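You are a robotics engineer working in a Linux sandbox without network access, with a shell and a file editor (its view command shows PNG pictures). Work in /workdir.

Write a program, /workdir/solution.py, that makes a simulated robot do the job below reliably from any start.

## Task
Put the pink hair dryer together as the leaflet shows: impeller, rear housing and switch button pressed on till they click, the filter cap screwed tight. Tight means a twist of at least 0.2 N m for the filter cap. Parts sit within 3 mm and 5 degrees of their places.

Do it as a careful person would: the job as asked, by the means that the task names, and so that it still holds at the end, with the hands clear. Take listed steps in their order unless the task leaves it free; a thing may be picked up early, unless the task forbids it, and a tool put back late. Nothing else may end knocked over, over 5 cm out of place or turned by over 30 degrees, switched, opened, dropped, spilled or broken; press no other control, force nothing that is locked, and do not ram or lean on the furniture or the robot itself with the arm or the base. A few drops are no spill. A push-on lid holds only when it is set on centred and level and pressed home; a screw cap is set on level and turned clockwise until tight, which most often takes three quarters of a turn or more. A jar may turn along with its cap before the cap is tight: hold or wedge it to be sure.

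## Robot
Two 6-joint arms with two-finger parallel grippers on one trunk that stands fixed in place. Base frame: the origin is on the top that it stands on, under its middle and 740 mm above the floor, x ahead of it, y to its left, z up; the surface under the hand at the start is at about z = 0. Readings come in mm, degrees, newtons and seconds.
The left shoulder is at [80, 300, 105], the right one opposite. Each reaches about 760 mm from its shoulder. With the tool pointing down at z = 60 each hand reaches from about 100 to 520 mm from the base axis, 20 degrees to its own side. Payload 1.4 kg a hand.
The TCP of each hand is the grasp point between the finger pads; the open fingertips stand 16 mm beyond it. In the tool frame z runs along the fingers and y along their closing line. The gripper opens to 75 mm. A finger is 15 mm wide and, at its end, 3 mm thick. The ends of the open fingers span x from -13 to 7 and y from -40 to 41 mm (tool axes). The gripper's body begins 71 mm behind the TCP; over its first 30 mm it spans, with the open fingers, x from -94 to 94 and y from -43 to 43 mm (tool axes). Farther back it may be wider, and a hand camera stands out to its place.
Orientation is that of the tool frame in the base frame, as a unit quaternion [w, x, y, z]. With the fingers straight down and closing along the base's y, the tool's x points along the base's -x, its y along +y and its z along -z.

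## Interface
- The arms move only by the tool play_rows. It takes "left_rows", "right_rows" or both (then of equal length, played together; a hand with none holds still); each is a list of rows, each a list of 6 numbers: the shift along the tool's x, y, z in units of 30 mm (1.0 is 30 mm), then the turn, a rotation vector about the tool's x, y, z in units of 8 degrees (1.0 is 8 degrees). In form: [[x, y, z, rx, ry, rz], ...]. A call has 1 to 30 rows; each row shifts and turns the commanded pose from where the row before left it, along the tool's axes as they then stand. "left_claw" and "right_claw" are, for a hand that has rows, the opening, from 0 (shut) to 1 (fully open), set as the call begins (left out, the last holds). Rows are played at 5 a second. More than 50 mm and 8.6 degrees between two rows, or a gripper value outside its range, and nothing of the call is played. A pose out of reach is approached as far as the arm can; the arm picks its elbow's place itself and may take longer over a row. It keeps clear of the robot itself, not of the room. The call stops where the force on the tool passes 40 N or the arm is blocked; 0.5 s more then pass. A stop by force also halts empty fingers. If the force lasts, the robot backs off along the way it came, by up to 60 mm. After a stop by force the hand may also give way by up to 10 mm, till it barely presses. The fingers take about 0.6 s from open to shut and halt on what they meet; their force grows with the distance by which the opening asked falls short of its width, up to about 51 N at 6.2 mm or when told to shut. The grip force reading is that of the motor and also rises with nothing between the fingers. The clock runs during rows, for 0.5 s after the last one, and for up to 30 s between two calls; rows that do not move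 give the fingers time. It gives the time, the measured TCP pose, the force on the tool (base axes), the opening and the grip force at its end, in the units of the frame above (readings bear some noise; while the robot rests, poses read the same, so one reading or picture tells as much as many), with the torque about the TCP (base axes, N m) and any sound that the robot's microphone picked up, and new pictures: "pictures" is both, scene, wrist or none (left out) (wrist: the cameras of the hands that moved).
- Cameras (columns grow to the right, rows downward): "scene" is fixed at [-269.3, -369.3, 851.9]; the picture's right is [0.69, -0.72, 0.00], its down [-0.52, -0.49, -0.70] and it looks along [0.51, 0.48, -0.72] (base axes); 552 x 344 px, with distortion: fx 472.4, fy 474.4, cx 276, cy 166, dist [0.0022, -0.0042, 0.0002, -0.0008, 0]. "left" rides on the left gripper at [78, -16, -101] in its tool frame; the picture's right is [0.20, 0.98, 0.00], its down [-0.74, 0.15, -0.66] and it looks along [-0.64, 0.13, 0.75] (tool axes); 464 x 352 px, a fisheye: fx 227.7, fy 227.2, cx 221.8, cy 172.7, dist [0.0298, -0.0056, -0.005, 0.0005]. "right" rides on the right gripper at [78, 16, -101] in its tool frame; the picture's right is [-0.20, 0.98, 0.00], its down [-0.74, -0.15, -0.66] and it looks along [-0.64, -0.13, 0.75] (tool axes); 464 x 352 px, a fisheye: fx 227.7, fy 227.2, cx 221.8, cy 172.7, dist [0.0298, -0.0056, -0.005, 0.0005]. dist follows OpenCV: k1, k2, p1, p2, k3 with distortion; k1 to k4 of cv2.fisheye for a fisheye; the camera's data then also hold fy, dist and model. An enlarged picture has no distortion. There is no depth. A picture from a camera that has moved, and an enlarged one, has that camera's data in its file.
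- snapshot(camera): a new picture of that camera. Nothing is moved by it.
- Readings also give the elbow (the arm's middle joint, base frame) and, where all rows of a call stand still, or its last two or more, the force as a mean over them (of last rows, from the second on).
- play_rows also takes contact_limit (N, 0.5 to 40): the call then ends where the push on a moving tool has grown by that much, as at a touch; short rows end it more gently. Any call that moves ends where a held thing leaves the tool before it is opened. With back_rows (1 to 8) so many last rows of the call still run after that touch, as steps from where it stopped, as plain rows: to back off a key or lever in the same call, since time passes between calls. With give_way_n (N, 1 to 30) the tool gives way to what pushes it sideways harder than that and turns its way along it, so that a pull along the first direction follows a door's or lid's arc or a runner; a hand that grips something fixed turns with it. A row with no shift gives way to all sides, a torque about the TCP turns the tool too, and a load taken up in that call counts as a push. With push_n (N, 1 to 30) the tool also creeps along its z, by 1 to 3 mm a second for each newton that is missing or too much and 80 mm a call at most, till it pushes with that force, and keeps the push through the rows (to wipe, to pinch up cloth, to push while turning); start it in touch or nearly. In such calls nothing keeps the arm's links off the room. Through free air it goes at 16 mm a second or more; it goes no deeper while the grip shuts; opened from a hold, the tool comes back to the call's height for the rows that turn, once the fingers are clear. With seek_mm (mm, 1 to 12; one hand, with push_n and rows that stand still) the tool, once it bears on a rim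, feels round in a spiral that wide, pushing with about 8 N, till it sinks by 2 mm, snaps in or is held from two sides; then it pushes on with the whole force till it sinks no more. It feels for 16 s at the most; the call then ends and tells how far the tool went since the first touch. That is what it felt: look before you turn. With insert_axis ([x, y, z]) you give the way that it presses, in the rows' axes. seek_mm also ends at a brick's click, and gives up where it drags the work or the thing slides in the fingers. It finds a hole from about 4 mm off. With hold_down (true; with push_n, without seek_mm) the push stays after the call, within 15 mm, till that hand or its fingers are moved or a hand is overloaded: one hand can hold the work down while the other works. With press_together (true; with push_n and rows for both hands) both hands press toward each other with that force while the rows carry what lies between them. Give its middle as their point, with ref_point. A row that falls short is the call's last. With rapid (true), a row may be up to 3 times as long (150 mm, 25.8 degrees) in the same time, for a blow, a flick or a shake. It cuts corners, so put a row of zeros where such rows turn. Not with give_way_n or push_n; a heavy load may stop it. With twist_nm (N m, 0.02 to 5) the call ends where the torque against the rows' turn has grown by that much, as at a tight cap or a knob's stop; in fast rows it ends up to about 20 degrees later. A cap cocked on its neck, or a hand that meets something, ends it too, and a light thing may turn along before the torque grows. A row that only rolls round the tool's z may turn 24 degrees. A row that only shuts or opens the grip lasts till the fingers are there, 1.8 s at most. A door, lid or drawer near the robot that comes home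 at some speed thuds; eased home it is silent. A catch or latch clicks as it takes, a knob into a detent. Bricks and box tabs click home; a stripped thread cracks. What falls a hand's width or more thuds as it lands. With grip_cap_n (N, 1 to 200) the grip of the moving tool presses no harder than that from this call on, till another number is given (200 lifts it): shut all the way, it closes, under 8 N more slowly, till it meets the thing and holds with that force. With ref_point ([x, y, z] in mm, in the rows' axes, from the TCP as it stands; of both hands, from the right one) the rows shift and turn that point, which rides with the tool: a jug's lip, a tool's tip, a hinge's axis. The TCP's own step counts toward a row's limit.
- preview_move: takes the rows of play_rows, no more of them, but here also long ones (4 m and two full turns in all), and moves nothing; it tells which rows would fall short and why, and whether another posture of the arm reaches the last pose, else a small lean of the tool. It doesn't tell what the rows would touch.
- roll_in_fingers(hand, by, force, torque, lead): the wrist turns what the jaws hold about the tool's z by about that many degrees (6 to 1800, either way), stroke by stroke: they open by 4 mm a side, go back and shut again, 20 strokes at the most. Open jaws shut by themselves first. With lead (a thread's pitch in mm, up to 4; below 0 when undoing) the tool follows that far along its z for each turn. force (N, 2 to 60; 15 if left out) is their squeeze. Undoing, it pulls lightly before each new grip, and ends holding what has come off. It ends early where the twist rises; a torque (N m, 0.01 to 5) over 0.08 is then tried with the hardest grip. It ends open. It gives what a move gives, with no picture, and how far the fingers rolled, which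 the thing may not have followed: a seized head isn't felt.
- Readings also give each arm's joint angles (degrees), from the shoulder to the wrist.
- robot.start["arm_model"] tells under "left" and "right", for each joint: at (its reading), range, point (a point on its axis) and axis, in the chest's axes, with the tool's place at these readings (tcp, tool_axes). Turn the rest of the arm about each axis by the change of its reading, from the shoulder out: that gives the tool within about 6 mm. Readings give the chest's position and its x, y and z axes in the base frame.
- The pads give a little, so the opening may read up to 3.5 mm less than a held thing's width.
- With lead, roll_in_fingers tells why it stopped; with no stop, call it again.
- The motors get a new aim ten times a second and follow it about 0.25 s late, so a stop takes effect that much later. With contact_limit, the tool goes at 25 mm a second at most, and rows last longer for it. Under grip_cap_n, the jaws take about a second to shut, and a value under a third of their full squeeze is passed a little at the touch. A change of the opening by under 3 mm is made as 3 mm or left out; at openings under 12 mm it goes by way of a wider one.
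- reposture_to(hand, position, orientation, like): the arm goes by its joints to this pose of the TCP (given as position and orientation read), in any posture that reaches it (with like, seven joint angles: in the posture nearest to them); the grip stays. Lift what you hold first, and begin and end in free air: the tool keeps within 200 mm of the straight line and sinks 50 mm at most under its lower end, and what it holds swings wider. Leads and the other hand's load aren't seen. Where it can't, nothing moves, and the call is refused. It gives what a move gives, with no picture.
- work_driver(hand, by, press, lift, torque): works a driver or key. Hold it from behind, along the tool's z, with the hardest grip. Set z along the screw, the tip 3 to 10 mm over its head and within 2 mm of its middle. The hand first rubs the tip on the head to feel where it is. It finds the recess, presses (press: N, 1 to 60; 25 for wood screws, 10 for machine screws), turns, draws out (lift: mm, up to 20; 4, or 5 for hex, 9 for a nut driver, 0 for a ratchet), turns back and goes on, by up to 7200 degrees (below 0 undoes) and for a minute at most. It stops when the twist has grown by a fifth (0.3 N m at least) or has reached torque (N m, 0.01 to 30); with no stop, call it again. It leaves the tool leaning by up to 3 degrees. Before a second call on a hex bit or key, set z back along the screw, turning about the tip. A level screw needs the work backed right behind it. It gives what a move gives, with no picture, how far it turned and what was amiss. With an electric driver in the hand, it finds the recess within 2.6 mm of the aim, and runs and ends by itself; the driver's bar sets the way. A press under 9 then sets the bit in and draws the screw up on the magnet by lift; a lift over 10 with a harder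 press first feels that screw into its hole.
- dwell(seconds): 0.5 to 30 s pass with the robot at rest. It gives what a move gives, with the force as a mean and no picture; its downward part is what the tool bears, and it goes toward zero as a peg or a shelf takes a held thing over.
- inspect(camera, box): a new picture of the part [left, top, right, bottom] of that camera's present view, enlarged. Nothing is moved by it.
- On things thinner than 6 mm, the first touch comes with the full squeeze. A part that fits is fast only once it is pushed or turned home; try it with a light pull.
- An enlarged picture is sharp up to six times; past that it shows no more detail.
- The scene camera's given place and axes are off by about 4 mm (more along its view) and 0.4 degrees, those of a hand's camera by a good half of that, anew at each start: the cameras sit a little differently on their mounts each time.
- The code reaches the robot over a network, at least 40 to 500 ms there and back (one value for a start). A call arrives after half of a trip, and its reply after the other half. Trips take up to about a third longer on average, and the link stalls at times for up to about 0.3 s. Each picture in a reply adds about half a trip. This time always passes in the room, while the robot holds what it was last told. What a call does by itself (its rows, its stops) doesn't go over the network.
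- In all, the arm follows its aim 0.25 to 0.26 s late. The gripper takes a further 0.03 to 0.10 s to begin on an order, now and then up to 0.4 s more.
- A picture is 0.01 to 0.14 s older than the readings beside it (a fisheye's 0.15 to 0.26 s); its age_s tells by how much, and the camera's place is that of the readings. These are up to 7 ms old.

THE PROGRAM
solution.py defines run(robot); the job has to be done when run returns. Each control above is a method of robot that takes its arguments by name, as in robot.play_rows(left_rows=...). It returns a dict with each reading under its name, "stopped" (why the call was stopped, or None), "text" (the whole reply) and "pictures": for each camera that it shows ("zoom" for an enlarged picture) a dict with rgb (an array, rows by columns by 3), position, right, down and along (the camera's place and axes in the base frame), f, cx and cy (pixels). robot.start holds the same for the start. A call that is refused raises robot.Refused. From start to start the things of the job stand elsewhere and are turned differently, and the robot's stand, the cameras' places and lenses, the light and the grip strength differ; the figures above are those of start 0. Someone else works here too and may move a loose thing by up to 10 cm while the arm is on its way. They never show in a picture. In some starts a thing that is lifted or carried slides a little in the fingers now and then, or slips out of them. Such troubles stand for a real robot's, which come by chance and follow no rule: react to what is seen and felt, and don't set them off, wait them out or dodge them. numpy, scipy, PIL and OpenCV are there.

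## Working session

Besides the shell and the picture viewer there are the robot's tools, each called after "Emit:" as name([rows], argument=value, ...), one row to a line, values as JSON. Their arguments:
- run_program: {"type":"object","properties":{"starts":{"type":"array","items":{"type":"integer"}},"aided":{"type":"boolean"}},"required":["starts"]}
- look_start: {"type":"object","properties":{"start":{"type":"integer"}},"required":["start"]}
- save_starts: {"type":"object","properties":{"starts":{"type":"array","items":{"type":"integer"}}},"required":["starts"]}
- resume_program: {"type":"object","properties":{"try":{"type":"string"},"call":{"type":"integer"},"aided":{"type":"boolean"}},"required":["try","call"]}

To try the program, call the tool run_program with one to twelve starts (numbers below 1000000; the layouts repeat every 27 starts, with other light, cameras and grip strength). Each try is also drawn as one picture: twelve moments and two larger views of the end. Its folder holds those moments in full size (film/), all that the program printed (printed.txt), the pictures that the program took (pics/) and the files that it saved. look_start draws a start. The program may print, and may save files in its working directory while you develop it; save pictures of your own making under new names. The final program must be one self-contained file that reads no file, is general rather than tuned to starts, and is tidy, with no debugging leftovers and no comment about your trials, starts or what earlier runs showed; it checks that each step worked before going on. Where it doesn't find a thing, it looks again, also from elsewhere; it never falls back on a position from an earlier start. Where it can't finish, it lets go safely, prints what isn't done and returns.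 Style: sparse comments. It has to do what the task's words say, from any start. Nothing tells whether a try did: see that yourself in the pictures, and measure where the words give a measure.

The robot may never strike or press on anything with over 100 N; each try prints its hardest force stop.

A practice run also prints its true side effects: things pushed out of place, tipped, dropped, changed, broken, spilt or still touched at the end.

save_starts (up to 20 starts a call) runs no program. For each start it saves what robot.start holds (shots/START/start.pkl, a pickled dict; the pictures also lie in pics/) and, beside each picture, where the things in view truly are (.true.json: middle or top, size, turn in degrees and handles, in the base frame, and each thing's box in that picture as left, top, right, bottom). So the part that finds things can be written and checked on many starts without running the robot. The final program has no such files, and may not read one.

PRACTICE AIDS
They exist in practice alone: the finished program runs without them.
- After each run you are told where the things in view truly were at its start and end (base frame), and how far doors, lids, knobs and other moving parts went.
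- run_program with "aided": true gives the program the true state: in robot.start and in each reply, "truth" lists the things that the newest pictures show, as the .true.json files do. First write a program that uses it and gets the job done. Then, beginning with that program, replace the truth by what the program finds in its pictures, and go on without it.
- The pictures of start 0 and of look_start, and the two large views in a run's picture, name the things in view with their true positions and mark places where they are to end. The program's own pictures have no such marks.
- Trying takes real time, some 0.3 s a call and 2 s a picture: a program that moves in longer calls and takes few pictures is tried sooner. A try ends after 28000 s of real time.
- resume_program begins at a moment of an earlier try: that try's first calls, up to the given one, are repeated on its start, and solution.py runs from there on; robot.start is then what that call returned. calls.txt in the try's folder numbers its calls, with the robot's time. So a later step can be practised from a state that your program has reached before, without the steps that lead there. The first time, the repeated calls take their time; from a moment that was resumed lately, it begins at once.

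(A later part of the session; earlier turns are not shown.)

```bash
cd /workdir && cat src/i_work.py src/z_job.py
```

```text
# ---------------------------------------------------------------- handling the parts

class Hands:
    """Taking parts up, setting them down and bringing them to the dryer."""

    def __init__(self, world, search):
        self.world, self.search = world, search
        self.main, self.helper = sorted(world.arms, key=lambda a: norm(a.root - world.body[:3, 3]))

    def fetch(self, part):
        """Takes the part up for putting it in, or else moves it one step nearer to a pose that allows that."""
        planner = Planner(self.world, part, self.main)
        direct = part.tilt < 4 and planner.direct(part.T)
        move = (not direct or direct[0] > 7) and planner.detour()
        note("FETCH", part.name, direct and (direct[0], show(direct[1], part.T)), move and (planner.dbg, show(move[1], move[0]), move[2][:3, 3], move[2][:3, 2], show(move[3], move[2])))  #dbg
        if move:
            part.T, take, goal, leave = move
            if self.take(part, take):
                self.set_down(part, goal, leave)
        elif direct:
            self.take(part, direct[1])
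        else:
            part.lose()
            raise Trouble("no hand can take the %s where it lies" % part.name)

    def look_at(self, arm, part, doubt):
        """Corrects the pose of a loose part from the hand's own camera."""
        upright = part.tilt < 4
        turns = [0.7, 0.7, 6] if upright else [doubt, doubt, 6]
        prior = spread([doubt, doubt, min(doubt, 1.8)], 1)
        prior[3:, 3:] = spread(1, turns, part.T[:3, :3])[3:, 3:]
        pic = arm.zoom(part.middle, part.size + 8 + 2 * doubt)
        worth, T = appraise(pic, part, part.T, prior)
        note("   look", worth, pic.dbg, untwist(T @ inv(part.T), part.middle) * DEG, versus(part))  #dbg
        if worth < 0.55:
            part.lose()
            raise Trouble("the %s is no longer where it was" % part.name)
        part.T = upended(part, T) if upright else T

    def take(self, part, grasp):
        """Tells whether it took the part; if not, the part lies otherwise than was planned for."""
        arm, planned = grasp.arm, grasp.tool(part.T)
        arm.other.rest()
        arm.travel(arm.joints_for(grasp.tool(part.T, Planner.HOVER)), **arm.jaws(grasp.opening))
        arm.sight()
        self.look_at(arm, part, 5)
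        far, turn = gap(planned, grasp.tool(part.T))
        if far > 7 or turn > 8:
            return False
        arm.retreat = [arm.tool]
        arm.move(grasp.tool(part.T, 25))
        self.look_at(arm, part, 2)
        arm.move(grasp.tool(part.T, 5), step=5)
        self.look_at(arm, part, 1)
        arm.arrive(grasp.tool(part.T), 0.9)
        arm.claw(0, part.squeeze, rows=9)
        note("  closed", arm.width, arm.reply[arm.side + "_finger_force"], arm.force, apply(inv(grasp.tool(part.T)), arm.tool[:3, 3]), versus(part))  #dbg
        if abs(arm.width + 1 - grasp.grip.width) > 4:
            raise Trouble("the fingers missed the %s" % part.name)
        arm.hold(part, between_fingers(part, arm.tool, grasp.grip))
        arm.retreat, self.world.heard = [], ""
        arm.move(shifted(arm.tool, UP * Planner.RISE), step=6, free=False)
        self.look_in_hand(arm, 1.5, 3)
        return True

    def look_in_hand(self, arm, shift, turn):
        part = arm.held
        pic = arm.zoom(part.middle, part.size + 12)
        for scale in (1, 3):
            worth, T = appraise(pic, part, part.T, spread(shift * scale, turn * scale), pivot=apply(arm.tool, PAD))
            note("   held", worth, pic.dbg, untwist(T @ inv(part.T), apply(arm.tool, PAD)) * DEG, versus(part))  #dbg
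            if worth > 0.7:
                break
        if worth > 0.45:
            arm.hold(part, T)

    def put_aside(self, arm):
        part = arm.held
        self.look_in_hand(arm, 1.5, 3)
        arm.other.rest()
        way = Planner(self.world, part, arm).aside(arm, *arm.grip())
        if not way:
            raise Trouble("there is no place to set the %s down" % part.name)
        self.set_down(part, *way)

    def set_down(self, part, goal, leave):
        arm = leave.arm

        def place(height):
            tool = leave.tool(goal)
            T = tool @ inv(arm.tool) @ part.T
            if angle(T[:3, 2], goal[:3, 2]) < 4.5:
                T = pose(swing(T[:3, 2], goal[:3, 2]) @ T[:3, :3])
            shift = apply(goal, UP * part.height / 2) - apply(T, UP * part.height / 2)
            shift[2] = apply(goal, part.corners)[:, 2].min() + height - apply(T, part.corners)[:, 2].min()
            return shifted(T, shift) @ inv(part.T) @ arm.tool

        arm.travel(arm.joints_for(place(Planner.RISE)))
        arm.sight()
        self.look_in_hand(arm, 1, 2)
        arm.move(place(4), step=5)
        arm.follow(arm.straight(place(-1), step=2), free=False, rest=2)
        note("  down", arm.force, versus(part))  #dbg
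        arm.retreat = [shifted(arm.tool, -Planner.HOVER * arm.tool[:3, 2])]
        arm.let_go(leave.opening)
        part.rest_at(resting(self.world, part, part.middle, goal[:3, 2]))
        arm.back_off()
        worth, T = settle(self.world, part, [arm.zoom(part.middle, part.size + 22)], part.middle, 4)
        part.rest_at(T)
        note("  set down", worth, versus(part))  #dbg
        if worth < 0.68:
            part.lose()

    # at the dryer

    def witness(self, part):
        """The camera that best sees the part's place from across the main hand's line of sight, and how well."""
        point = self.world.home(part, part.mouth)[:3, 3]
        ray = unit(point - self.main.camera[:3, 3])
        merits = [(c.view_of(point, part.radius, self.world.mates(part)) ** 2 * norm(cross(ray, unit(point - c.camera[:3, 3]))), c)
                  for c in (self.helper, self.search.scene)]
        return max(merits, key=lambda m: m[0])

    def post_witness(self, part):
        point = self.world.home(part, part.mouth)[:3, 3]
        if self.witness(part)[0] < 0.6:
            q = self.helper.viewpoint(point, 330, self.world.mates(part), unit(point - self.main.camera[:3, 3]))
            if q is not None:
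                self.helper.travel(q)
                self.helper.sight()
        note("  witness", self.witness(part)[0], self.witness(part)[1].name, self.helper.q)  #dbg

    def views(self, part):
        """Two pictures of a part at the dryer, each placed by the dryer itself."""
        mouth = self.world.home(part, part.mouth)[:3, 3]
        point = (mouth + part.middle) / 2 - UP * 4
        radius = max(part.radius + 22, norm(mouth - part.middle) / 2 + part.height / 2 + 14)
        marks = [m for m in self.world.dryer() if m[0] is STEM or not part.on_stem]
        return [c.focus(point, radius, marks, 0.1 if part.on_stem else 1.5) for c in (self.main, self.witness(part)[1])]

    def gauge(self, part, shift=0.8, turn=1.2):
        """Corrects the pose of the held part against the dryer."""
        arm, pics = self.main, self.views(part)
        for scale in (1, 4):
            fit = Fit(pics, [(part.shape, part.T)], apply(arm.tool, PAD), spread(shift * scale, turn * scale))
            if fit.score > 0.75 * part.clarity:
                break
        if fit.score > 0.5 * part.clarity:
            arm.hold(part, fit.M @ part.T)
        note("  gauge", fit.score, fit.count, untwist(fit.M, apply(arm.tool, PAD)) * DEG, arm.force, at_home(part))  #dbg

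    def astray(self, part):
        """Where the part's underside is, from the foot of its axis in the dryer."""
        return part.T[:3, 3] - self.world.home(part, 0)[:3, 3]

    def over(self, part, entry, height):
        """The tool pose that holds the part upright on its axis in the dryer."""
        tool = self.main.tool
        R = swing(part.T[:3, 2], UP)
        R = swing(unit(R @ tool[:3, 1] * (1, 1, 0)), entry.closing) @ R
        return pose(R @ part.T[:3, :3], self.world.home(part, height)[:3, 3]) @ inv(part.T) @ tool

    def put_in(self, part):
        arm, world = self.main, self.world
        entry = Planner(world, part, arm).entry(arm.grip()[1])
        if not entry:
            raise Trouble("the %s is held at a slant" % part.name)
        note("PUT IN", part.name, show(entry, world.home(part)))  #dbg
        top = world.headroom(part)
        self.helper.rest()
        arm.travel(arm.joints_for(self.over(part, entry, top + 20)))
        arm.sight()
        self.post_witness(part)
        self.gauge(part, 1.5, 2)
        arm.retreat = [self.over(part, entry, top + 20)]
        if top > part.mouth + 5:
            arm.move(self.over(part, entry, top + 5), step=5)
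            self.gauge(part)
        if not any(self.enter(part, entry) for _ in range(8)):
            raise Trouble("the %s does not go in" % part.name)
        arm.move(self.over(part, entry, part.release), step=3, free=False, rest=2)
        note("  deep", arm.force, at_home(part))  #dbg
        if part.snaps:
            self.press(part)
        if part.screws:
            Wrench(self, part).turn(30, lean_on=3)
        arm.let_go(entry.opening)
        part.state = "set"
        arm.back_off()

    def enter(self, part, entry):
        """Lines the part up just over its place and dips it by the shoulder alone; tells whether it went in."""
        arm, tolerance = self.main, 0.5 if part.snug else 0.75
        dip = np.eye(6)[1] / -arm.levers(part.T[:3, 3])[2, 1]

        def ready():
            return arm.tool_at(arm.straight(self.over(part, entry, part.mouth - 1), 99)[-1] - 4 * dip, arm.play)

        arm.move(ready(), step=4, free=False)
        for _ in range(3):
            arm.arrive(ready(), tolerance, part.T[:3, 3])
            self.gauge(part)
            if norm((ready() @ inv(arm.tool) @ part.T - part.T)[:2, 3]) < tolerance and part.tilt < 1.8:
                break
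        depth = self.astray(part)[2] - part.mouth + 5
        arm.must(arm.follow([arm.q + dip * depth * share for share in (0.25, 0.5, 0.75, 1)], rest=2, free=False))
        note("  peck", arm.force, at_home(part))  #dbg
        self.gauge(part, 1, 2)
        x, y, z = self.astray(part)
        return math.hypot(x, y) < 2.2 and z + part.radius * math.sin(math.radians(part.tilt)) < part.mouth - 0.8

    def press(self, part):
        arm, world = self.main, self.world
        aim, lead = arm.aim.copy(), arm.lead_for(-UP, part.T[:3, 3])
        force, stopped = 0, None
        while force < 30 and "snap" not in world.heard and not stopped:
            stopped = arm.send([aim + lead * (force + more) for more in (2, 4, 5, 5)])
            force += 5
            note("  press", force, arm.force, world.heard, stopped)  #dbg
        if not stopped:
            arm.send([aim + lead * force * share for share in (0.8, 0.6, 0.4, 0.2, 0, 0)])
        if "snap" not in world.heard:
            self.gauge(part, 1.5, 3)
            if norm(self.astray(part) - UP * part.seat) > 1.8:
                raise Trouble("the %s did not click" % part.name)

    def tamp(self, part, force):
        """Pushes a part that stands proud of its seat down with the shut fingertips."""
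        arm = self.main
        axes = arm.tool[:3, :3]
        top = apply(part.T, UP * part.height) + part.tubes[-1][1] * unit(axes[:, 2] * (1, 1, 0))
        proud = self.astray(part)[2] - part.seat

        def tips(height):
            return pose(axes, top + UP * height - axes @ TIP)

        arm.retreat = [arm.tool]
        arm.claw(0, 10, rows=7)
        arm.move(tips(6), step=6)
        arm.move(tips(-1), step=2, free=False)
        arm.move(tips(-1 - proud), step=1.5, free=False, rest=3, push=arm.lead_for(-force * UP, top))
        note("  tamped", force, arm.force, apply(arm.tool, TIP) - top)  #dbg
        arm.back_off()
        arm.claw(60)

    def on_dryer(self, part, heights, shift, turn):
        """Fits a part that is not held to where it is on the dryer; tells whether it is there."""
        R = swing(part.T[:3, 2], UP) @ part.T[:3, :3]
        part.T = pose(R, self.world.home(part, max(part.seat, part.mouth - 10))[:3, 3])
        pics, found = self.views(part), []
        for height in heights:
            T = pose(R, self.world.home(part, height)[:3, 3])
            fit = Fit(pics, [(part.shape, T)], apply(T, UP * part.height), spread([shift, shift, 2.5], [turn, turn, 8]))
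            found.append((fit.score, fit.M @ T))
        score, part.T = max(found, key=lambda f: f[0])
        note("  on dryer", score / part.clarity, at_home(part))  #dbg
        return score > 0.5 * part.clarity

    def check(self, part):
        """Sees that a part that was let go on the dryer sits in its place, and helps it there."""
        for force in (8, 16, 24, None):
            if not self.on_dryer(part, np.arange(part.seat, part.release + 8, 6), 0.8, 1.5):
                part.lose()
                raise Trouble("the %s is not on the dryer" % part.name)
            if part.snaps or part.screws or self.astray(part)[2] < part.seat + 2.4 and part.tilt < 4:
                part.state, part.T = "home", pose(upended(part, part.T)[:3, :3], self.world.home(part)[:3, 3])
                return
            if not force or part.tilt > 6:
                break
            self.tamp(part, force)
        part.state = "loose"


def upended(part, T):
    """The same place, but exactly upright."""
    return pose(swing(T[:3, 2], UP) @ T[:3, :3], apply(T, UP * part.height / 2) - UP * part.height / 2)


def between_fingers(part, tool, grip):
    """The part's pose once the fingers have centred it."""
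    y, z, point = tool[:3, 1], part.T[:3, 2], apply(part.T, UP * grip.height)
    R = swing(z, z - (z @ y) * y)
    return pose(R, point - ((point - tool[:3, 3]) @ y) * y - R @ point) @ part.T


class Wrench:
    """One hand holds the housing while the other turns the cap, stroke by stroke."""
    STROKE, PITCH, TIGHT = 30, 4.0, 0.42

    def __init__(self, hands, cap):
        self.hands, self.cap, self.world = hands, cap, hands.world
        self.arm, self.holder = hands.main, hands.helper
        self.axis, self.twists, self.turned = self.world.body[:3, 3], [], 0

    def twist(self):
        arm = self.arm
        force = np.array(arm.reply[arm.side + "_force"])
        return arm.reply[arm.side + "_wrist_torque"][2] + cross(arm.tool[:3, 3] - self.axis, force)[2] / 1000

    def turn(self, stroke, lean_on=0):
        """Turns the gripped cap clockwise; tells whether it came tight."""
        arm, start, done, rise = self.arm, self.arm.tool, 0, 0
        while done < stroke and rise < self.TIGHT:
            angles = done + (3 if rise > 0.2 else 6) * vec(1, 2, 3) / 3
            path = [arm.joints_for(shifted(turned(start, self.axis, UP, -a), -UP * self.PITCH * a / 360), arm.way) for a in angles]
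            arm.must(arm.follow(path, rest=2, push=arm.lead_for(-lean_on * UP, self.axis), free=False))
            self.turned += angles[-1] - done
            done = angles[-1]
            self.twists.append(self.twist())
            rise = self.twists[-1] - min(0.25, np.median(self.twists[:15]))
        note("  turned", self.turned, np.array(self.twists[-7:]), arm.force, arm.width, self.world.heard, arm.reply[self.holder.side + "_wrist_torque"])  #dbg
        arm.send([arm.aim + (arm.q - arm.aim) * share for share in (1 / 3, 2 / 3, 1)])
        return rise >= self.TIGHT

    def tighten(self):
        world, arm, holder, cap = self.world, self.arm, self.holder, self.cap
        hold, grasp = Planner(world, cap, arm).two_handed(self.STROKE)
        note("TIGHTEN", show(hold, world.body), show(grasp, cap.T))  #dbg
        cap.T = world.home(cap, cap.release + 0.5)
        arm.travel(arm.joints_for(shifted(grasp.tool(cap.T), UP * 45)), **arm.jaws(75))
        arm.sight()
        holder.travel(holder.joints_for(hold.tool(world.body, Planner.HOLD_BACK)), **holder.jaws(75))
        holder.sight()
        holder.retreat = [holder.tool]
        for back in (42, 0):
            holder.focus(self.axis + UP * hold.grip.height, 70, world.dryer())
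            holder.move(hold.tool(world.body, back), step=6)
        holder.focus(self.axis + UP * hold.grip.height, 70, world.dryer())
        holder.arrive(hold.tool(world.body), 0.8)
        holder.claw(0, 40, rows=9)
        note("  holding", holder.width, holder.force, at_home(cap))  #dbg
        if abs(holder.width + 1 - hold.grip.width) > 4:
            raise Trouble("the fingers missed the housing")
        holder.send([holder.q + holder.lead_for(0 * UP, self.axis, 0.2 * UP)] * 2)
        tight = False
        while not tight and self.turned < 900:
            cap.T = world.home(cap, max(cap.seat, cap.release + 0.5 - self.PITCH * self.turned / 360))
            arm.focus(self.axis + UP * 130, 55, world.dryer() + [(cap.shape, cap.T)])
            arm.retreat = [shifted(grasp.tool(cap.T), UP * 45)]
            arm.move(grasp.tool(cap.T), step=6)
            arm.arrive(grasp.tool(cap.T), 0.8)
            arm.claw(0, cap.squeeze, rows=8)
            note("  grip", arm.width, arm.force, at_home(cap), cap_turn())  #dbg
            if abs(arm.width + 1 - grasp.grip.width) > 4:
                raise Trouble("the fingers missed the cap")
            before = self.turned
            tight = self.turn(self.STROKE)
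            arm.claw(75, rows=4)
            start = arm.tool
            arm.must(arm.follow([arm.joints_for(turned(start, self.axis, UP, (self.turned - before) * s)) for s in np.linspace(0, 1, 7)[1:]]))
        arm.back_off()
        holder.send([holder.q] * 2)
        holder.claw(75, rows=5)
        holder.back_off()
        holder.rest()
        if not tight:
            raise Trouble("the cap does not come tight")


# ---------------------------------------------------------------- the job

class Job:
    def __init__(self, robot):
        self.robot, self.world = robot, World()
        for side in ("left", "right"):
            Arm(robot, side, self.world)
        self.search, self.hands = Search(robot, self.world), None

    def work(self):
        self.search.survey()
        self.hands = Hands(self.world, self.search)
        self.assemble()

    def assemble(self):
        for part in self.world.parts:
            for _ in range(16):
                if part.state == "home":
                    break
                checkpoint(self)  #dbg
                try:
                    self.advance(part)
                except Trouble as trouble:
                    note("TROUBLE", trouble)  #dbg
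                    self.recover()
            else:
                raise Trouble("the %s could not be put in" % part.name)

    def advance(self, part):
        hands = self.hands
        if part.state == "lost":
            self.search.find(part)
        elif part.state == "loose":
            hands.fetch(part)
        elif part.state == "held":
            hands.put_in(part)
        else:
            if part.screws:
                Wrench(hands, part).tighten()
            hands.check(part)

    def recover(self):
        for arm in (self.hands.main, self.hands.helper):
            if arm.held and arm.width < 5:
                arm.held.lose()
                arm.held = None
            if not arm.held and arm.retreat:
                arm.send([arm.q] * 2)
                arm.claw(min(75, arm.width + 20))
            arm.back_off()
            if arm.held:
                self.hands.put_aside(arm)

    def finish(self):
        for arm in self.world.arms:
            arm.rest()


def run(robot):
    job = Job(robot)
    try:
        job.work()
    except Trouble as trouble:
        print("Stopped: %s." % trouble)
    job.finish()
    left = [p.name for p in job.world.parts if p.state != "home"]
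    print("Not done: %s." % ", ".join(left) if left else "The hair dryer is put together.")
```

```bash
cd /workdir && cat src/g_plan.py src/h_search.py; cat exp/dev3.py build.sh; nproc; free -g
```

```text
# ---------------------------------------------------------------- planning grasps

class Grasp(namedtuple("Grasp", "arm grip closing lean opening cost")):
    """The fingers close across a part's axis, along closing, and lean against that axis by lean."""

    def tool(self, T, back=0.0):
        z = T[:3, 2]
        y = unit(self.closing - (self.closing @ z) * z)
        R = np.c_[cross(y, z), y, z] @ tool_axes(0, self.lean)
        return pose(R, T[:3, 3] + self.grip.height * z - R @ (PAD + UP * (self.grip.shy + back)))


def closing_lines(T, step=15):
    z = T[:3, 2]
    level = unit(cross(UP, z)) if abs(z[2]) < 0.995 else unit(cross(z, vec(1, 0, 0)))
    return [rot(z * math.radians(a)) @ level for a in range(0, 360, step)]


def strain(q):
    return abs(q[4] - 90) / 30 + abs(q[5]) / 80 + max(0.0, 14 - slack(q)) / 5


class Planner:
    HOVER, RISE, HOLD_BACK = 62.0, 30.0, 75.0

    def __init__(self, world, part, main):
        self.world, self.part, self.main = world, part, main
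        self.things = {arm: world.obstacles(arm, skip=[part], parked=True) for arm in world.arms}

    def grasp(self, arm, T, grip, lean):
        """The best way to take or leave the part at a pose with this grip and lean, or None."""
        things, own = self.things[arm], Obstacles([(T, r, 0, z0, z1) for r, _, z0, z1 in self.part.tubes], [], [])
        options = []
        for closing in closing_lines(T):
            g = Grasp(arm, grip, closing, lean, 0, 0)
            G = g.tool(T)
            q = arm.joints_for(G) if G[2, 2] < -0.5 and abs(G[2, 1]) < 0.65 else None
            if slack(q) > 3:
                options.append((strain(q) + 2 * abs(G[2, 1]) + max(0.0, G[2, 2] + 0.8) * 5, g, G, q))
        best = None
        for cost, g, G, q in sorted(options, key=lambda o: o[0]):
            if best and best.cost <= cost:
                break
            if own.clearance(arm.balls(q, grip.width + 7, load=False)) < 0.3:
                continue
            way = [arm.joints_for(H) for H in (g.tool(T, 25), g.tool(T, self.HOVER), shifted(G, UP * self.RISE))]
            if min(map(slack, way)) < 2:
                continue
            for extra, penalty in ((24, 0), (13, 1.0)):
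                opening = min(75, grip.width + extra)
                balls = arm.balls(q, opening, load=False)
                if things.clearance(balls) < 1:
                    continue
                rooms = [things.clearance(arm.balls(p, opening, load=False)) for p in way]
                side = things.clearance(balls[balls[:, 2] - balls[:, 3] > BOARD_TOP + 12])
                total = cost + penalty + max(0.0, 10 - min(side, *rooms)) / 2.5
                if min(rooms) > 3 and side > 2 and (not best or total < best.cost):
                    best = g._replace(opening=opening, cost=total)
        return best

    def grasps(self, arm, T):
        """All ways to hold the part at a pose, by grip and lean."""
        tilt = angle(T[:3, 2], UP)
        leans = [a for a in range(-180, 180, 5) if abs(abs(a) - tilt) <= 60]
        found = {(grip, lean): self.grasp(arm, T, grip, lean) for grip in self.part.grips for lean in leans}
        return {key: g for key, g in found.items() if g}

    @lru_cache(maxsize=None)
    def entry(self, lean):
        """The best way for the main hand to bring the part home with this lean, or None."""
        world, part, arm = self.world, self.part, self.main
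        things, grip, best = self.things[arm], part.grips[0], None
        ends = [world.home(part, h) for h in (part.release, part.mouth, world.headroom(part) + 20)]
        blockers = world.dryer() + [(p.shape, p.T) for p in world.parts if p.state == "loose" and p.T is not None and p is not part]
        for turn in range(-90, 91, 10):
            closing = rot_z(arm.azimuth(ends[0][:3, 3]) + turn)[:, 1]
            g = Grasp(arm, grip, closing, lean, min(75, grip.width + (12 if part.fold == 4 else 20)), 0)
            qs = [arm.joints_for(G) for G in [g.tool(T) for T in ends] + [g.tool(ends[0], 20)]]
            if min(map(slack, qs)) < 2.5:
                continue
            balls = [arm.balls(q, g.opening, load=False) for q in qs[:3]]
            side = min(things.clearance(b[b[:, 3] > 1]) for b in balls)
            eye = (g.tool(ends[1]) @ arm.eye_in_hand)[:3, 3]
            mouth = ends[1][:3, 3] + UP * 3 + (part.radius + 8) * unit((eye - ends[1][:3, 3]) * (1, 1, 0))
            cost = max(map(strain, qs)) + max(0.0, 8 - side) / 3 + 3 * (not unblocked(mouth[None], eye, blockers)[0])
            if side > 1.5 and (not best or cost < best.cost):
                best = g._replace(cost=cost)
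        return best

    def direct(self, T, leans=(25, 30, 20, 35, 40, 45)):
        """The best pair of a grasp of the upright part and its entry, with their cost; or None."""
        pairs = []
        for lean in leans:
            entry = self.entry(lean)
            take = entry and self.grasp(self.main, T, self.part.grips[0], lean)
            if take:
                pairs.append((0.6 * take.cost + entry.cost + abs(lean - 25) / 10, take, entry))
        return min(pairs, key=lambda p: p[0], default=None)

    def two_handed(self, stroke):
        """How the helper is to hold the housing, and how the main hand takes the cap at the start of each stroke."""
        world, arm, holder = self.world, self.main, self.main.other
        cap, axis, things = world.home(self.part), world.body[:3, 3], world.obstacles()
        turns, holds = [], []
        for lean, turn in itertools.product((35, 30, 25), range(-60, 91, 10)):
            g = Grasp(arm, self.part.grips[0], rot_z(arm.azimuth(axis) + turn)[:, 1], lean, 75, 0)
            qs = [arm.joints_for(G) for G in (g.tool(cap), turned(g.tool(cap), axis, UP, -stroke), shifted(g.tool(cap), UP * 49))]
            if min(map(slack, qs)) > 3:
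                balls = np.vstack([arm.balls(q, 75) for q in qs])
                if things.clearance(balls[balls[:, 3] > 10]) > 10:
                    turns.append((g._replace(cost=max(map(strain, qs))), balls))
        for lean, height, turn in itertools.product((70, 80), (100, 108), range(-90, 91, 10)):
            g = Grasp(holder, Grip(height, 67), rot_z(holder.azimuth(axis) + turn)[:, 1], lean, 75, 0)
            qs = [holder.joints_for(g.tool(world.body, back)) for back in np.linspace(0, self.HOLD_BACK, 4)]
            if min(map(slack, qs)) > 3:
                balls = [holder.balls(q, 75) for q in qs]
                room = min(things.clearance(b[b[:, 3] > 10]) for b in balls)
                if room > 3:
                    holds.append((g._replace(cost=max(map(strain, qs)) + max(0.0, 12 - room) / 3), balls[0]))
        pairs = []
        for (grasp, A), (hold, B) in itertools.product(turns, holds):
            room = (cdist(A[:, :3], B[:, :3]) - A[:, 3:] - B[:, 3]).min()
            if room > 2:
                pairs.append((grasp.cost + 0.5 * hold.cost + max(0.0, 14 - room) / 2, hold, grasp))
        if not pairs:
            raise Trouble("there is no room to hold the housing")
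        return min(pairs, key=lambda p: p[0])[1:]

    def spots(self, count):
        """Free places, on the board if there are any, that suit the main hand."""
        world, things = self.world, self.things[self.main]
        grid = np.mgrid[-340:341:20, -280:141:20].reshape(2, -1).T.astype(float)
        beyond = (np.abs(grid) - BOARD_HALF).max(1)
        P = apply(world.board, np.c_[grid, np.full(len(grid), 30.0)])
        room = things.room_across(P) - self.part.size
        near, far = (np.linalg.norm((P - a.root)[:, :2], axis=1) for a in sorted(world.arms, key=lambda a: a is not self.main))
        cost = np.maximum(0, 70 - room) / 15 + np.abs(near - 340) / 50 + np.maximum(0, far - 480) / 120 + 2 * (beyond > 0)
        cost[(room < 15) | (np.abs(beyond) < self.part.size + 8)] = 99
        out = []
        while len(out) < count and cost.min() < 99:
            out.append(P[cost.argmin()])
            cost[np.linalg.norm(P - out[-1], axis=1) < 70] = 99
        return out

    def aside(self, arm, grip, lean):
        """A pose to leave the held part in and the way to do so, or None."""
        world, part = self.world, self.part
        spots = self.spots(12)
        axes = [UP] + [leaning(rot_z(a)[:, 0], part.lying) for a in range(0, 360, 45)] + [-UP]
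        for off, axis, spot in itertools.product((0, -10, 10, -25, 25), axes, spots):
            goal = resting(world, part, spot, axis)
            leave = self.grasp(arm, goal, grip, lean + off) or self.grasp(arm, goal, grip._replace(shy=5), lean + off)
            if leave:
                return goal, leave
        return None

    def link(self, takes, leaves, askew):
        """The cheapest pair of a grasp and a way to leave the part, up to askew degrees off its resting pose."""
        pairs = [(take.cost + leave.cost + abs(off) / 3 + 0.3 * self.part.grips.index(grip), take, leave)
                 for (grip, lean), take in takes.items() for off in range(-askew, askew + 1, 5)
                 for leave in [leaves.get((grip, (lean + off + 180) % 360 - 180))] if leave]
        return min(pairs, key=lambda p: p[0], default=None)

    def detour(self):
        """The first move of the best series that leaves the part upright in the main hand's reach:
        (the part's pose as it is to be taken, grasp, pose to leave it in, way to leave it); or None."""
        world, part = self.world, self.part
        askew = 25 if part.radius < 12 else 10
        starts = [part.T] + ([part.flipped(part.T)] if part.reversible else [])
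        holds = {}

        def ways(arm, T):
            if (arm, id(T)) not in holds:
                holds[arm, id(T)] = self.grasps(arm, T)
            return holds[arm, id(T)]

        def step(T, goals):
            moves = [(pair[0] + left + 4, T, pair[1], goal, pair[2]) for arm in world.arms if ways(arm, T)
                     for goal, left in goals for pair in [self.link(ways(arm, T), ways(arm, goal), askew)] if pair]
            return min(moves, key=lambda m: m[0], default=None)

        def best_first_move(goals):
            return min(filter(None, (step(T, goals) for T in starts)), key=lambda m: m[0], default=None)

        spots = self.spots(8)
        upright = [resting(world, part, p, UP) for p in spots]
        goals = [(T, pair[0]) for T in upright for pair in [self.direct(T)] if pair][:5]
        move = best_first_move(goals)
        lying = [resting(world, part, p, leaning(rot_z(a)[:, 0], part.lying)) for p in spots[:3] for a in range(0, 360, 30)]
        for _ in range(2):
            if move and move[0] < 16:
                break
            goals = goals + [(T, m[0]) for T in lying for m in [step(T, goals)] if m]
            move = best_first_move(goals)
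        self.dbg = move and move[0]  #dbg
        return move and move[1:]


# ---------------------------------------------------------------- looking round

class Search:
    LOOKOUT = vec(-20, 85, 84, 90, 0)

    def __init__(self, robot, world):
        self.world, self.scene = world, Camera(robot, "scene", world)
        self.cameras = world.arms + [self.scene]

    def survey(self):
        world = self.world
        self.find_board()
        pics = self.overview()
        for arm in world.arms:
            arm.find_fingers()
            sights = []
            for turn in (0, 25, 50):
                arm.travel(np.r_[turn, self.LOOKOUT])
                sights.append(arm.sight())
            if not any(sights):
                raise Trouble("the %s hand's camera does not make out the board" % arm.side)
            pics += filter(None, sights)
            arm.choose_park()
            arm.rest()
        by_clarity = sorted(world.parts, key=lambda p: -p.clarity * p.size)
        for part in by_clarity:
            self.examine(part, pics, move=False)
        for part in by_clarity:
            if part.state == "lost" and not self.examine(part, pics, move=True):
                self.comb(part, pics)

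    def find_board(self):
        world, scene = self.world, self.scene
        whole = scene.picture([0, 0, *scene.size])
        board, doubt = find_board([whole], 6), 7
        for turn in (0, 25, 50):
            if turn == 0 or board is None:
                for arm in world.arms:
                    arm.must(arm.follow(joint_line(arm.sign, arm.q, np.r_[turn, self.LOOKOUT], 28, 6.5)))
            if board is None:
                board, doubt = find_board([arm.picture(arm.WIDE) for arm in world.arms], 25), 25
        if board is None:
            raise Trouble("the board with the dryer body is not to be seen")
        world.set_board(board)
        for arm in world.arms:
            arm.P[arm.BASE, arm.BASE] = spread([doubt, doubt, 1.5], [0.2, 0.2, doubt / 9])
        fit = Fit([whole], world.landmarks(), board[:3, 3], spread([doubt, doubt, 7], [0.5, 0.5, doubt / 9]))
        scene.shift_by(inv(fit.M))
        scene.learn_colour(scene.place_picture(whole))

    def overview(self):
        return [self.scene.zoom(apply(self.world.board, vec(x, -20, 20)), 250) for x in (-170, 170)]

    def find(self, part):
        for arm in self.world.arms:
            arm.rest()
        pics = self.overview() + list(filter(None, (arm.sight() for arm in self.world.arms)))
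        if not (self.examine(part, pics, move=False) or self.examine(part, pics, move=True) or self.comb(part, pics)):
            raise Trouble("the %s is not to be found" % part.name)

    def comb(self, part, pics):
        """Looks at one region after another from near by, those least seen so far first."""
        world = self.world
        regions = apply(world.board, np.array([(x, y, 15.0) for x in (-270, -90, 90, 270) for y in (-230, -60, 120)]))
        around = np.mgrid[-80:81:20, -80:81:20, 10:11].reshape(3, -1).T

        def known(point):
            P = point + around
            seen = np.mean([pic.inside(pic.project(P)[0]) & unblocked(P, pic.eye, pic.blockers + world.blockers()) for pic in pics])
            return seen + (0 if part.last_seen is None else norm(point - part.last_seen) / 200)

        for point in sorted(regions, key=known):
            arm = self.go_see(point, 300)
            if arm:
                view = [arm.sight() or arm.picture(arm.WIDE)]
                if self.examine(part, view, move=False) or self.examine(part, view, move=True):
                    return True
        return False

    def go_see(self, point, distance):
        """Brings a hand's camera to where it sees a point; tells which arm's, if any."""
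        for arm in sorted(self.world.arms, key=lambda a: abs(norm(a.root - point) - 400)):
            arm.other.rest()
            q = arm.viewpoint(point, distance)
            if q is not None:
                arm.travel(q)
                return arm
        return None

    def close_ups(self, part, point):
        def merit(camera):
            view = camera.view_of(point, part.size)
            return (view > 0.5) * view ** 2 * camera.lens["f"] / norm(camera.camera[:3, 3] - point)

        return [c.zoom(point, part.size + 22) for c in sorted(filter(merit, self.cameras), key=merit, reverse=True)[:2]]

    def examine(self, part, pics, move):
        """Takes close-ups of what may be the part in some wide pictures; tells whether it was among them."""
        world, best = self.world, (0.0, None, None, None)
        rivals = [p for p in world.parts if p is not part and p.state == "lost" and p.colour == part.colour]
        for point, hint in candidates(world, part, pics)[:2 if move else 4]:
            if move:
                arm = hint > 0.15 and self.go_see(point, 240)
                if not arm:
                    continue
                arm.sight()
            views = self.close_ups(part, point)
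            if views:
                best = max(best, (*settle(world, part, views, point, 8), views, point), key=lambda b: b[0])
            note("  examine", part.name, move, point, hint, [v.source.name for v in views], best[0])  #dbg
            if best[0] > 0.85:
                break
        worth, T, views, point = best
        if worth < 0.68 or worth < 0.85 and any(settle(world, p, views, point, 8)[0] > worth for p in rivals):
            return False
        part.rest_at(T)
        note(" found", part.name, worth, versus(part))  #dbg
        return True


# ---- development harness
import pickle,time,traceback
np.set_printoptions(precision=2,suppress=True,linewidth=220)
DEG=np.array([1,1,1,57.3,57.3,57.3])
DEV=dict(calls=0,truth={},t=0.0,world=None,log=None,shots=[],points=[],cpu=time.process_time(),real=time.time())
def fmt(v):
    if isinstance(v,(float,np.floating)): return '%.2f'%v
    if isinstance(v,np.ndarray): return '['+' '.join('%.2f'%x if abs(x)<10 else '%.1f'%x for x in v.ravel())+']'
    if isinstance(v,(tuple,list)): return '('+' '.join(map(fmt,v))+')'
    return str(v)
def note(*a):
    if DEV['log']: print('c%d p%d'%(DEV['calls'],len(DEV['shots'])-1),*map(fmt,a),file=DEV['log'],flush=True)
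def keep(pic):
    w=DEV['world']
    if w is not None:
        if DEV['shots']: DEV['shots'][-1]['T']=DEV['last'].T.copy()
        DEV['last']=pic
        DEV['shots'].append(dict(jpg=cv2.imencode('.jpg',pic.rgb[...,::-1],[cv2.IMWRITE_JPEG_QUALITY,96,cv2.IMWRITE_JPEG_SAMPLING_FACTOR,cv2.IMWRITE_JPEG_SAMPLING_FACTOR_444])[1].tobytes(),f=pic.f,c=pic.c,T=pic.T.copy(),T0=pic.T.copy(),
            cam=pic.source.name,call=DEV['calls'],tag=' '.join(f.name for f in traceback.extract_stack()[-6:-2] if f.name[0]!='<'),state=snapshot_state(),truth=dict(DEV['truth'])))
    return pic
ARM_KEYS='x way P band q aim doubt mount local in_hand park retreat width tan tan_count fixed'.split()
def snapshot_state(full=False):
    import copy
    w=DEV['world']; sc=DEV['scene']
    return copy.deepcopy(dict(board=w.board,body=w.body,parts=[{k:getattr(p,k) for k in('T','state','last_seen')} for p in w.parts],scene=dict(fixed=sc.fixed,tan=sc.tan,tan_count=sc.tan_count),
        arms=[dict({k:getattr(a,k) for k in ARM_KEYS if full or k!='P'},held=a.held and a.held.name) for a in w.arms]))
def restore_state(job,s):
    w=job.world
    if s['board'] is not None: w.set_board(s['board']); w.body=s['body']
    for p,d in zip(w.parts,s['parts']): p.__dict__.update(d)
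    job.search.scene.__dict__.update(s['scene'])
    for a,d in zip(w.arms,s['arms']): a.__dict__.update(d); a.held=a.held and w.part(a.held)
    if s['board'] is not None: job.hands=Hands(w,job.search)
def checkpoint(job):
    DEV['points'].append((DEV['calls'],snapshot_state(True))); note('-- checkpoint t=%d cpu=%d real=%d'%(DEV['t'],time.process_time()-DEV['cpu'],time.time()-DEV['real']))
def true_in_world(t):
    b=DEV['truth'].get('dryer board')
    return apply(DEV['world'].board@inv(pose(rot_z(b['yaw']),vec(*b['centre'][:2],0))),vec(*t['centre']))
def versus(part):
    t=DEV['truth'].get(part.name)
    if not t or part.T is None: return '?'
    return 'tilt %.0f/%s err %s%s'%(part.tilt,t['tilt'],fmt(part.middle-true_in_world(t)),'' if t['call']>=DEV['calls']-1 else ' old')
def at_home(part):
    t,b=DEV['truth'].get(part.name),DEV['truth'].get('dryer body'); w=DEV['world']
    s='AT %s %s'%(fmt(part.T[:3,3]-w.home(part,0)[:3,3]),fmt(np.degrees(part.T[:2,2])))
    if t and t['call']>=DEV['calls']-1: s+=' TRUE %s t%s body t%s'%(fmt((true_in_world(t)-UP*part.height/2-w.home(part,0)[:3,3]).round()).replace('.00',''),t['tilt'],b['tilt'])
    return s
def cap_turn():
    t=DEV['truth']
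    return 'filter cap' in t and 'cap yaw %s housing %s'%(t['filter cap']['yaw'],t['rear housing']['yaw'])
def show(g,T):
    G=g.tool(T); return '%s h%s lean%d world%.0f az%.0f open%d cost%.1f'%(g.arm.side,g.grip.height,g.lean,angle(G[:3,2],-UP),(math.degrees(math.atan2(-G[0,1],G[1,1]))-g.arm.azimuth(G[:3,3])+180)%360-180,g.opening,g.cost)
class Proxy:
    def __init__(s,r): s.r=r; s.start=r.start; s.Refused=r.Refused; s.see(r.start)
    def see(s,reply):
        DEV['t']=reply.get('time_s',DEV['t'])
        if reply.get('pictures'):
            for t in reply.get('truth') or []: DEV['truth'][t['name']]=dict(centre=t['centre'],yaw=t['yaw'],tilt=t.get('tilt'),call=DEV['calls']) if 'centre' in t else None
        if reply.get('stopped') or reply.get('heard'): note('  !!',reply.get('stopped'),reply.get('heard'))
    def __getattr__(s,name):
        def call(**kw):
            if DEV['t']>DEV.get('limit',1700): raise RuntimeError('dev time limit')
            reply=getattr(s.r,name)(**kw); DEV['calls']+=1; s.see(reply); return reply
        return call
real_run=run
RESUME=None
def run(robot):
    DEV['log']=open('log.txt','w')
    init=Job.__init__
    def new_init(job,r):
        init(job,r); DEV['world']=job.world; DEV['scene']=job.search.scene
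        if RESUME:
            restore_state(job,RESUME[1]); job.search.survey=lambda:None
    Job.__init__=new_init
    proxy=Proxy(robot)
    if RESUME:
        DEV['calls']=RESUME[0]; st=dict(robot.start); st['pictures']={}
        for c in('left','right','scene'):
            r=proxy.snapshot(camera=c); st['pictures'][c]=r['pictures'][c]; st.update({k:v for k,v in r.items() if k!='pictures'})
        proxy.start=st
    try: real_run(proxy)
    except BaseException: note(traceback.format_exc()); raise
    finally:
        note('END t=%d cpu=%d real=%d'%(DEV['t'],time.process_time()-DEV['cpu'],time.time()-DEV['real']))
        st={k:v for k,v in proxy.start.items() if k!='truth'}
        pickle.dump(dict(shots=DEV['shots'],points=DEV['points'],start=st),open('shots.pkl','wb'))
#!/bin/bash
# build.sh final -> the real program;  build.sh [extra.py ...] -> with the development harness
cd /workdir
if [ "$1" = final ]; then cat src/*.py | grep -v '#dbg$' > solution.py; else cat src/*.py exp/dev3.py "$@" > solution.py; fi
python -m py_compile solution.py && wc -l solution.py; python -m pyflakes solution.py 2>/dev/null | head
2
               total        used        free      shared  buff/cache   available
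Mem:               3           0           3           0           0           3
Swap:              0           0           0
```

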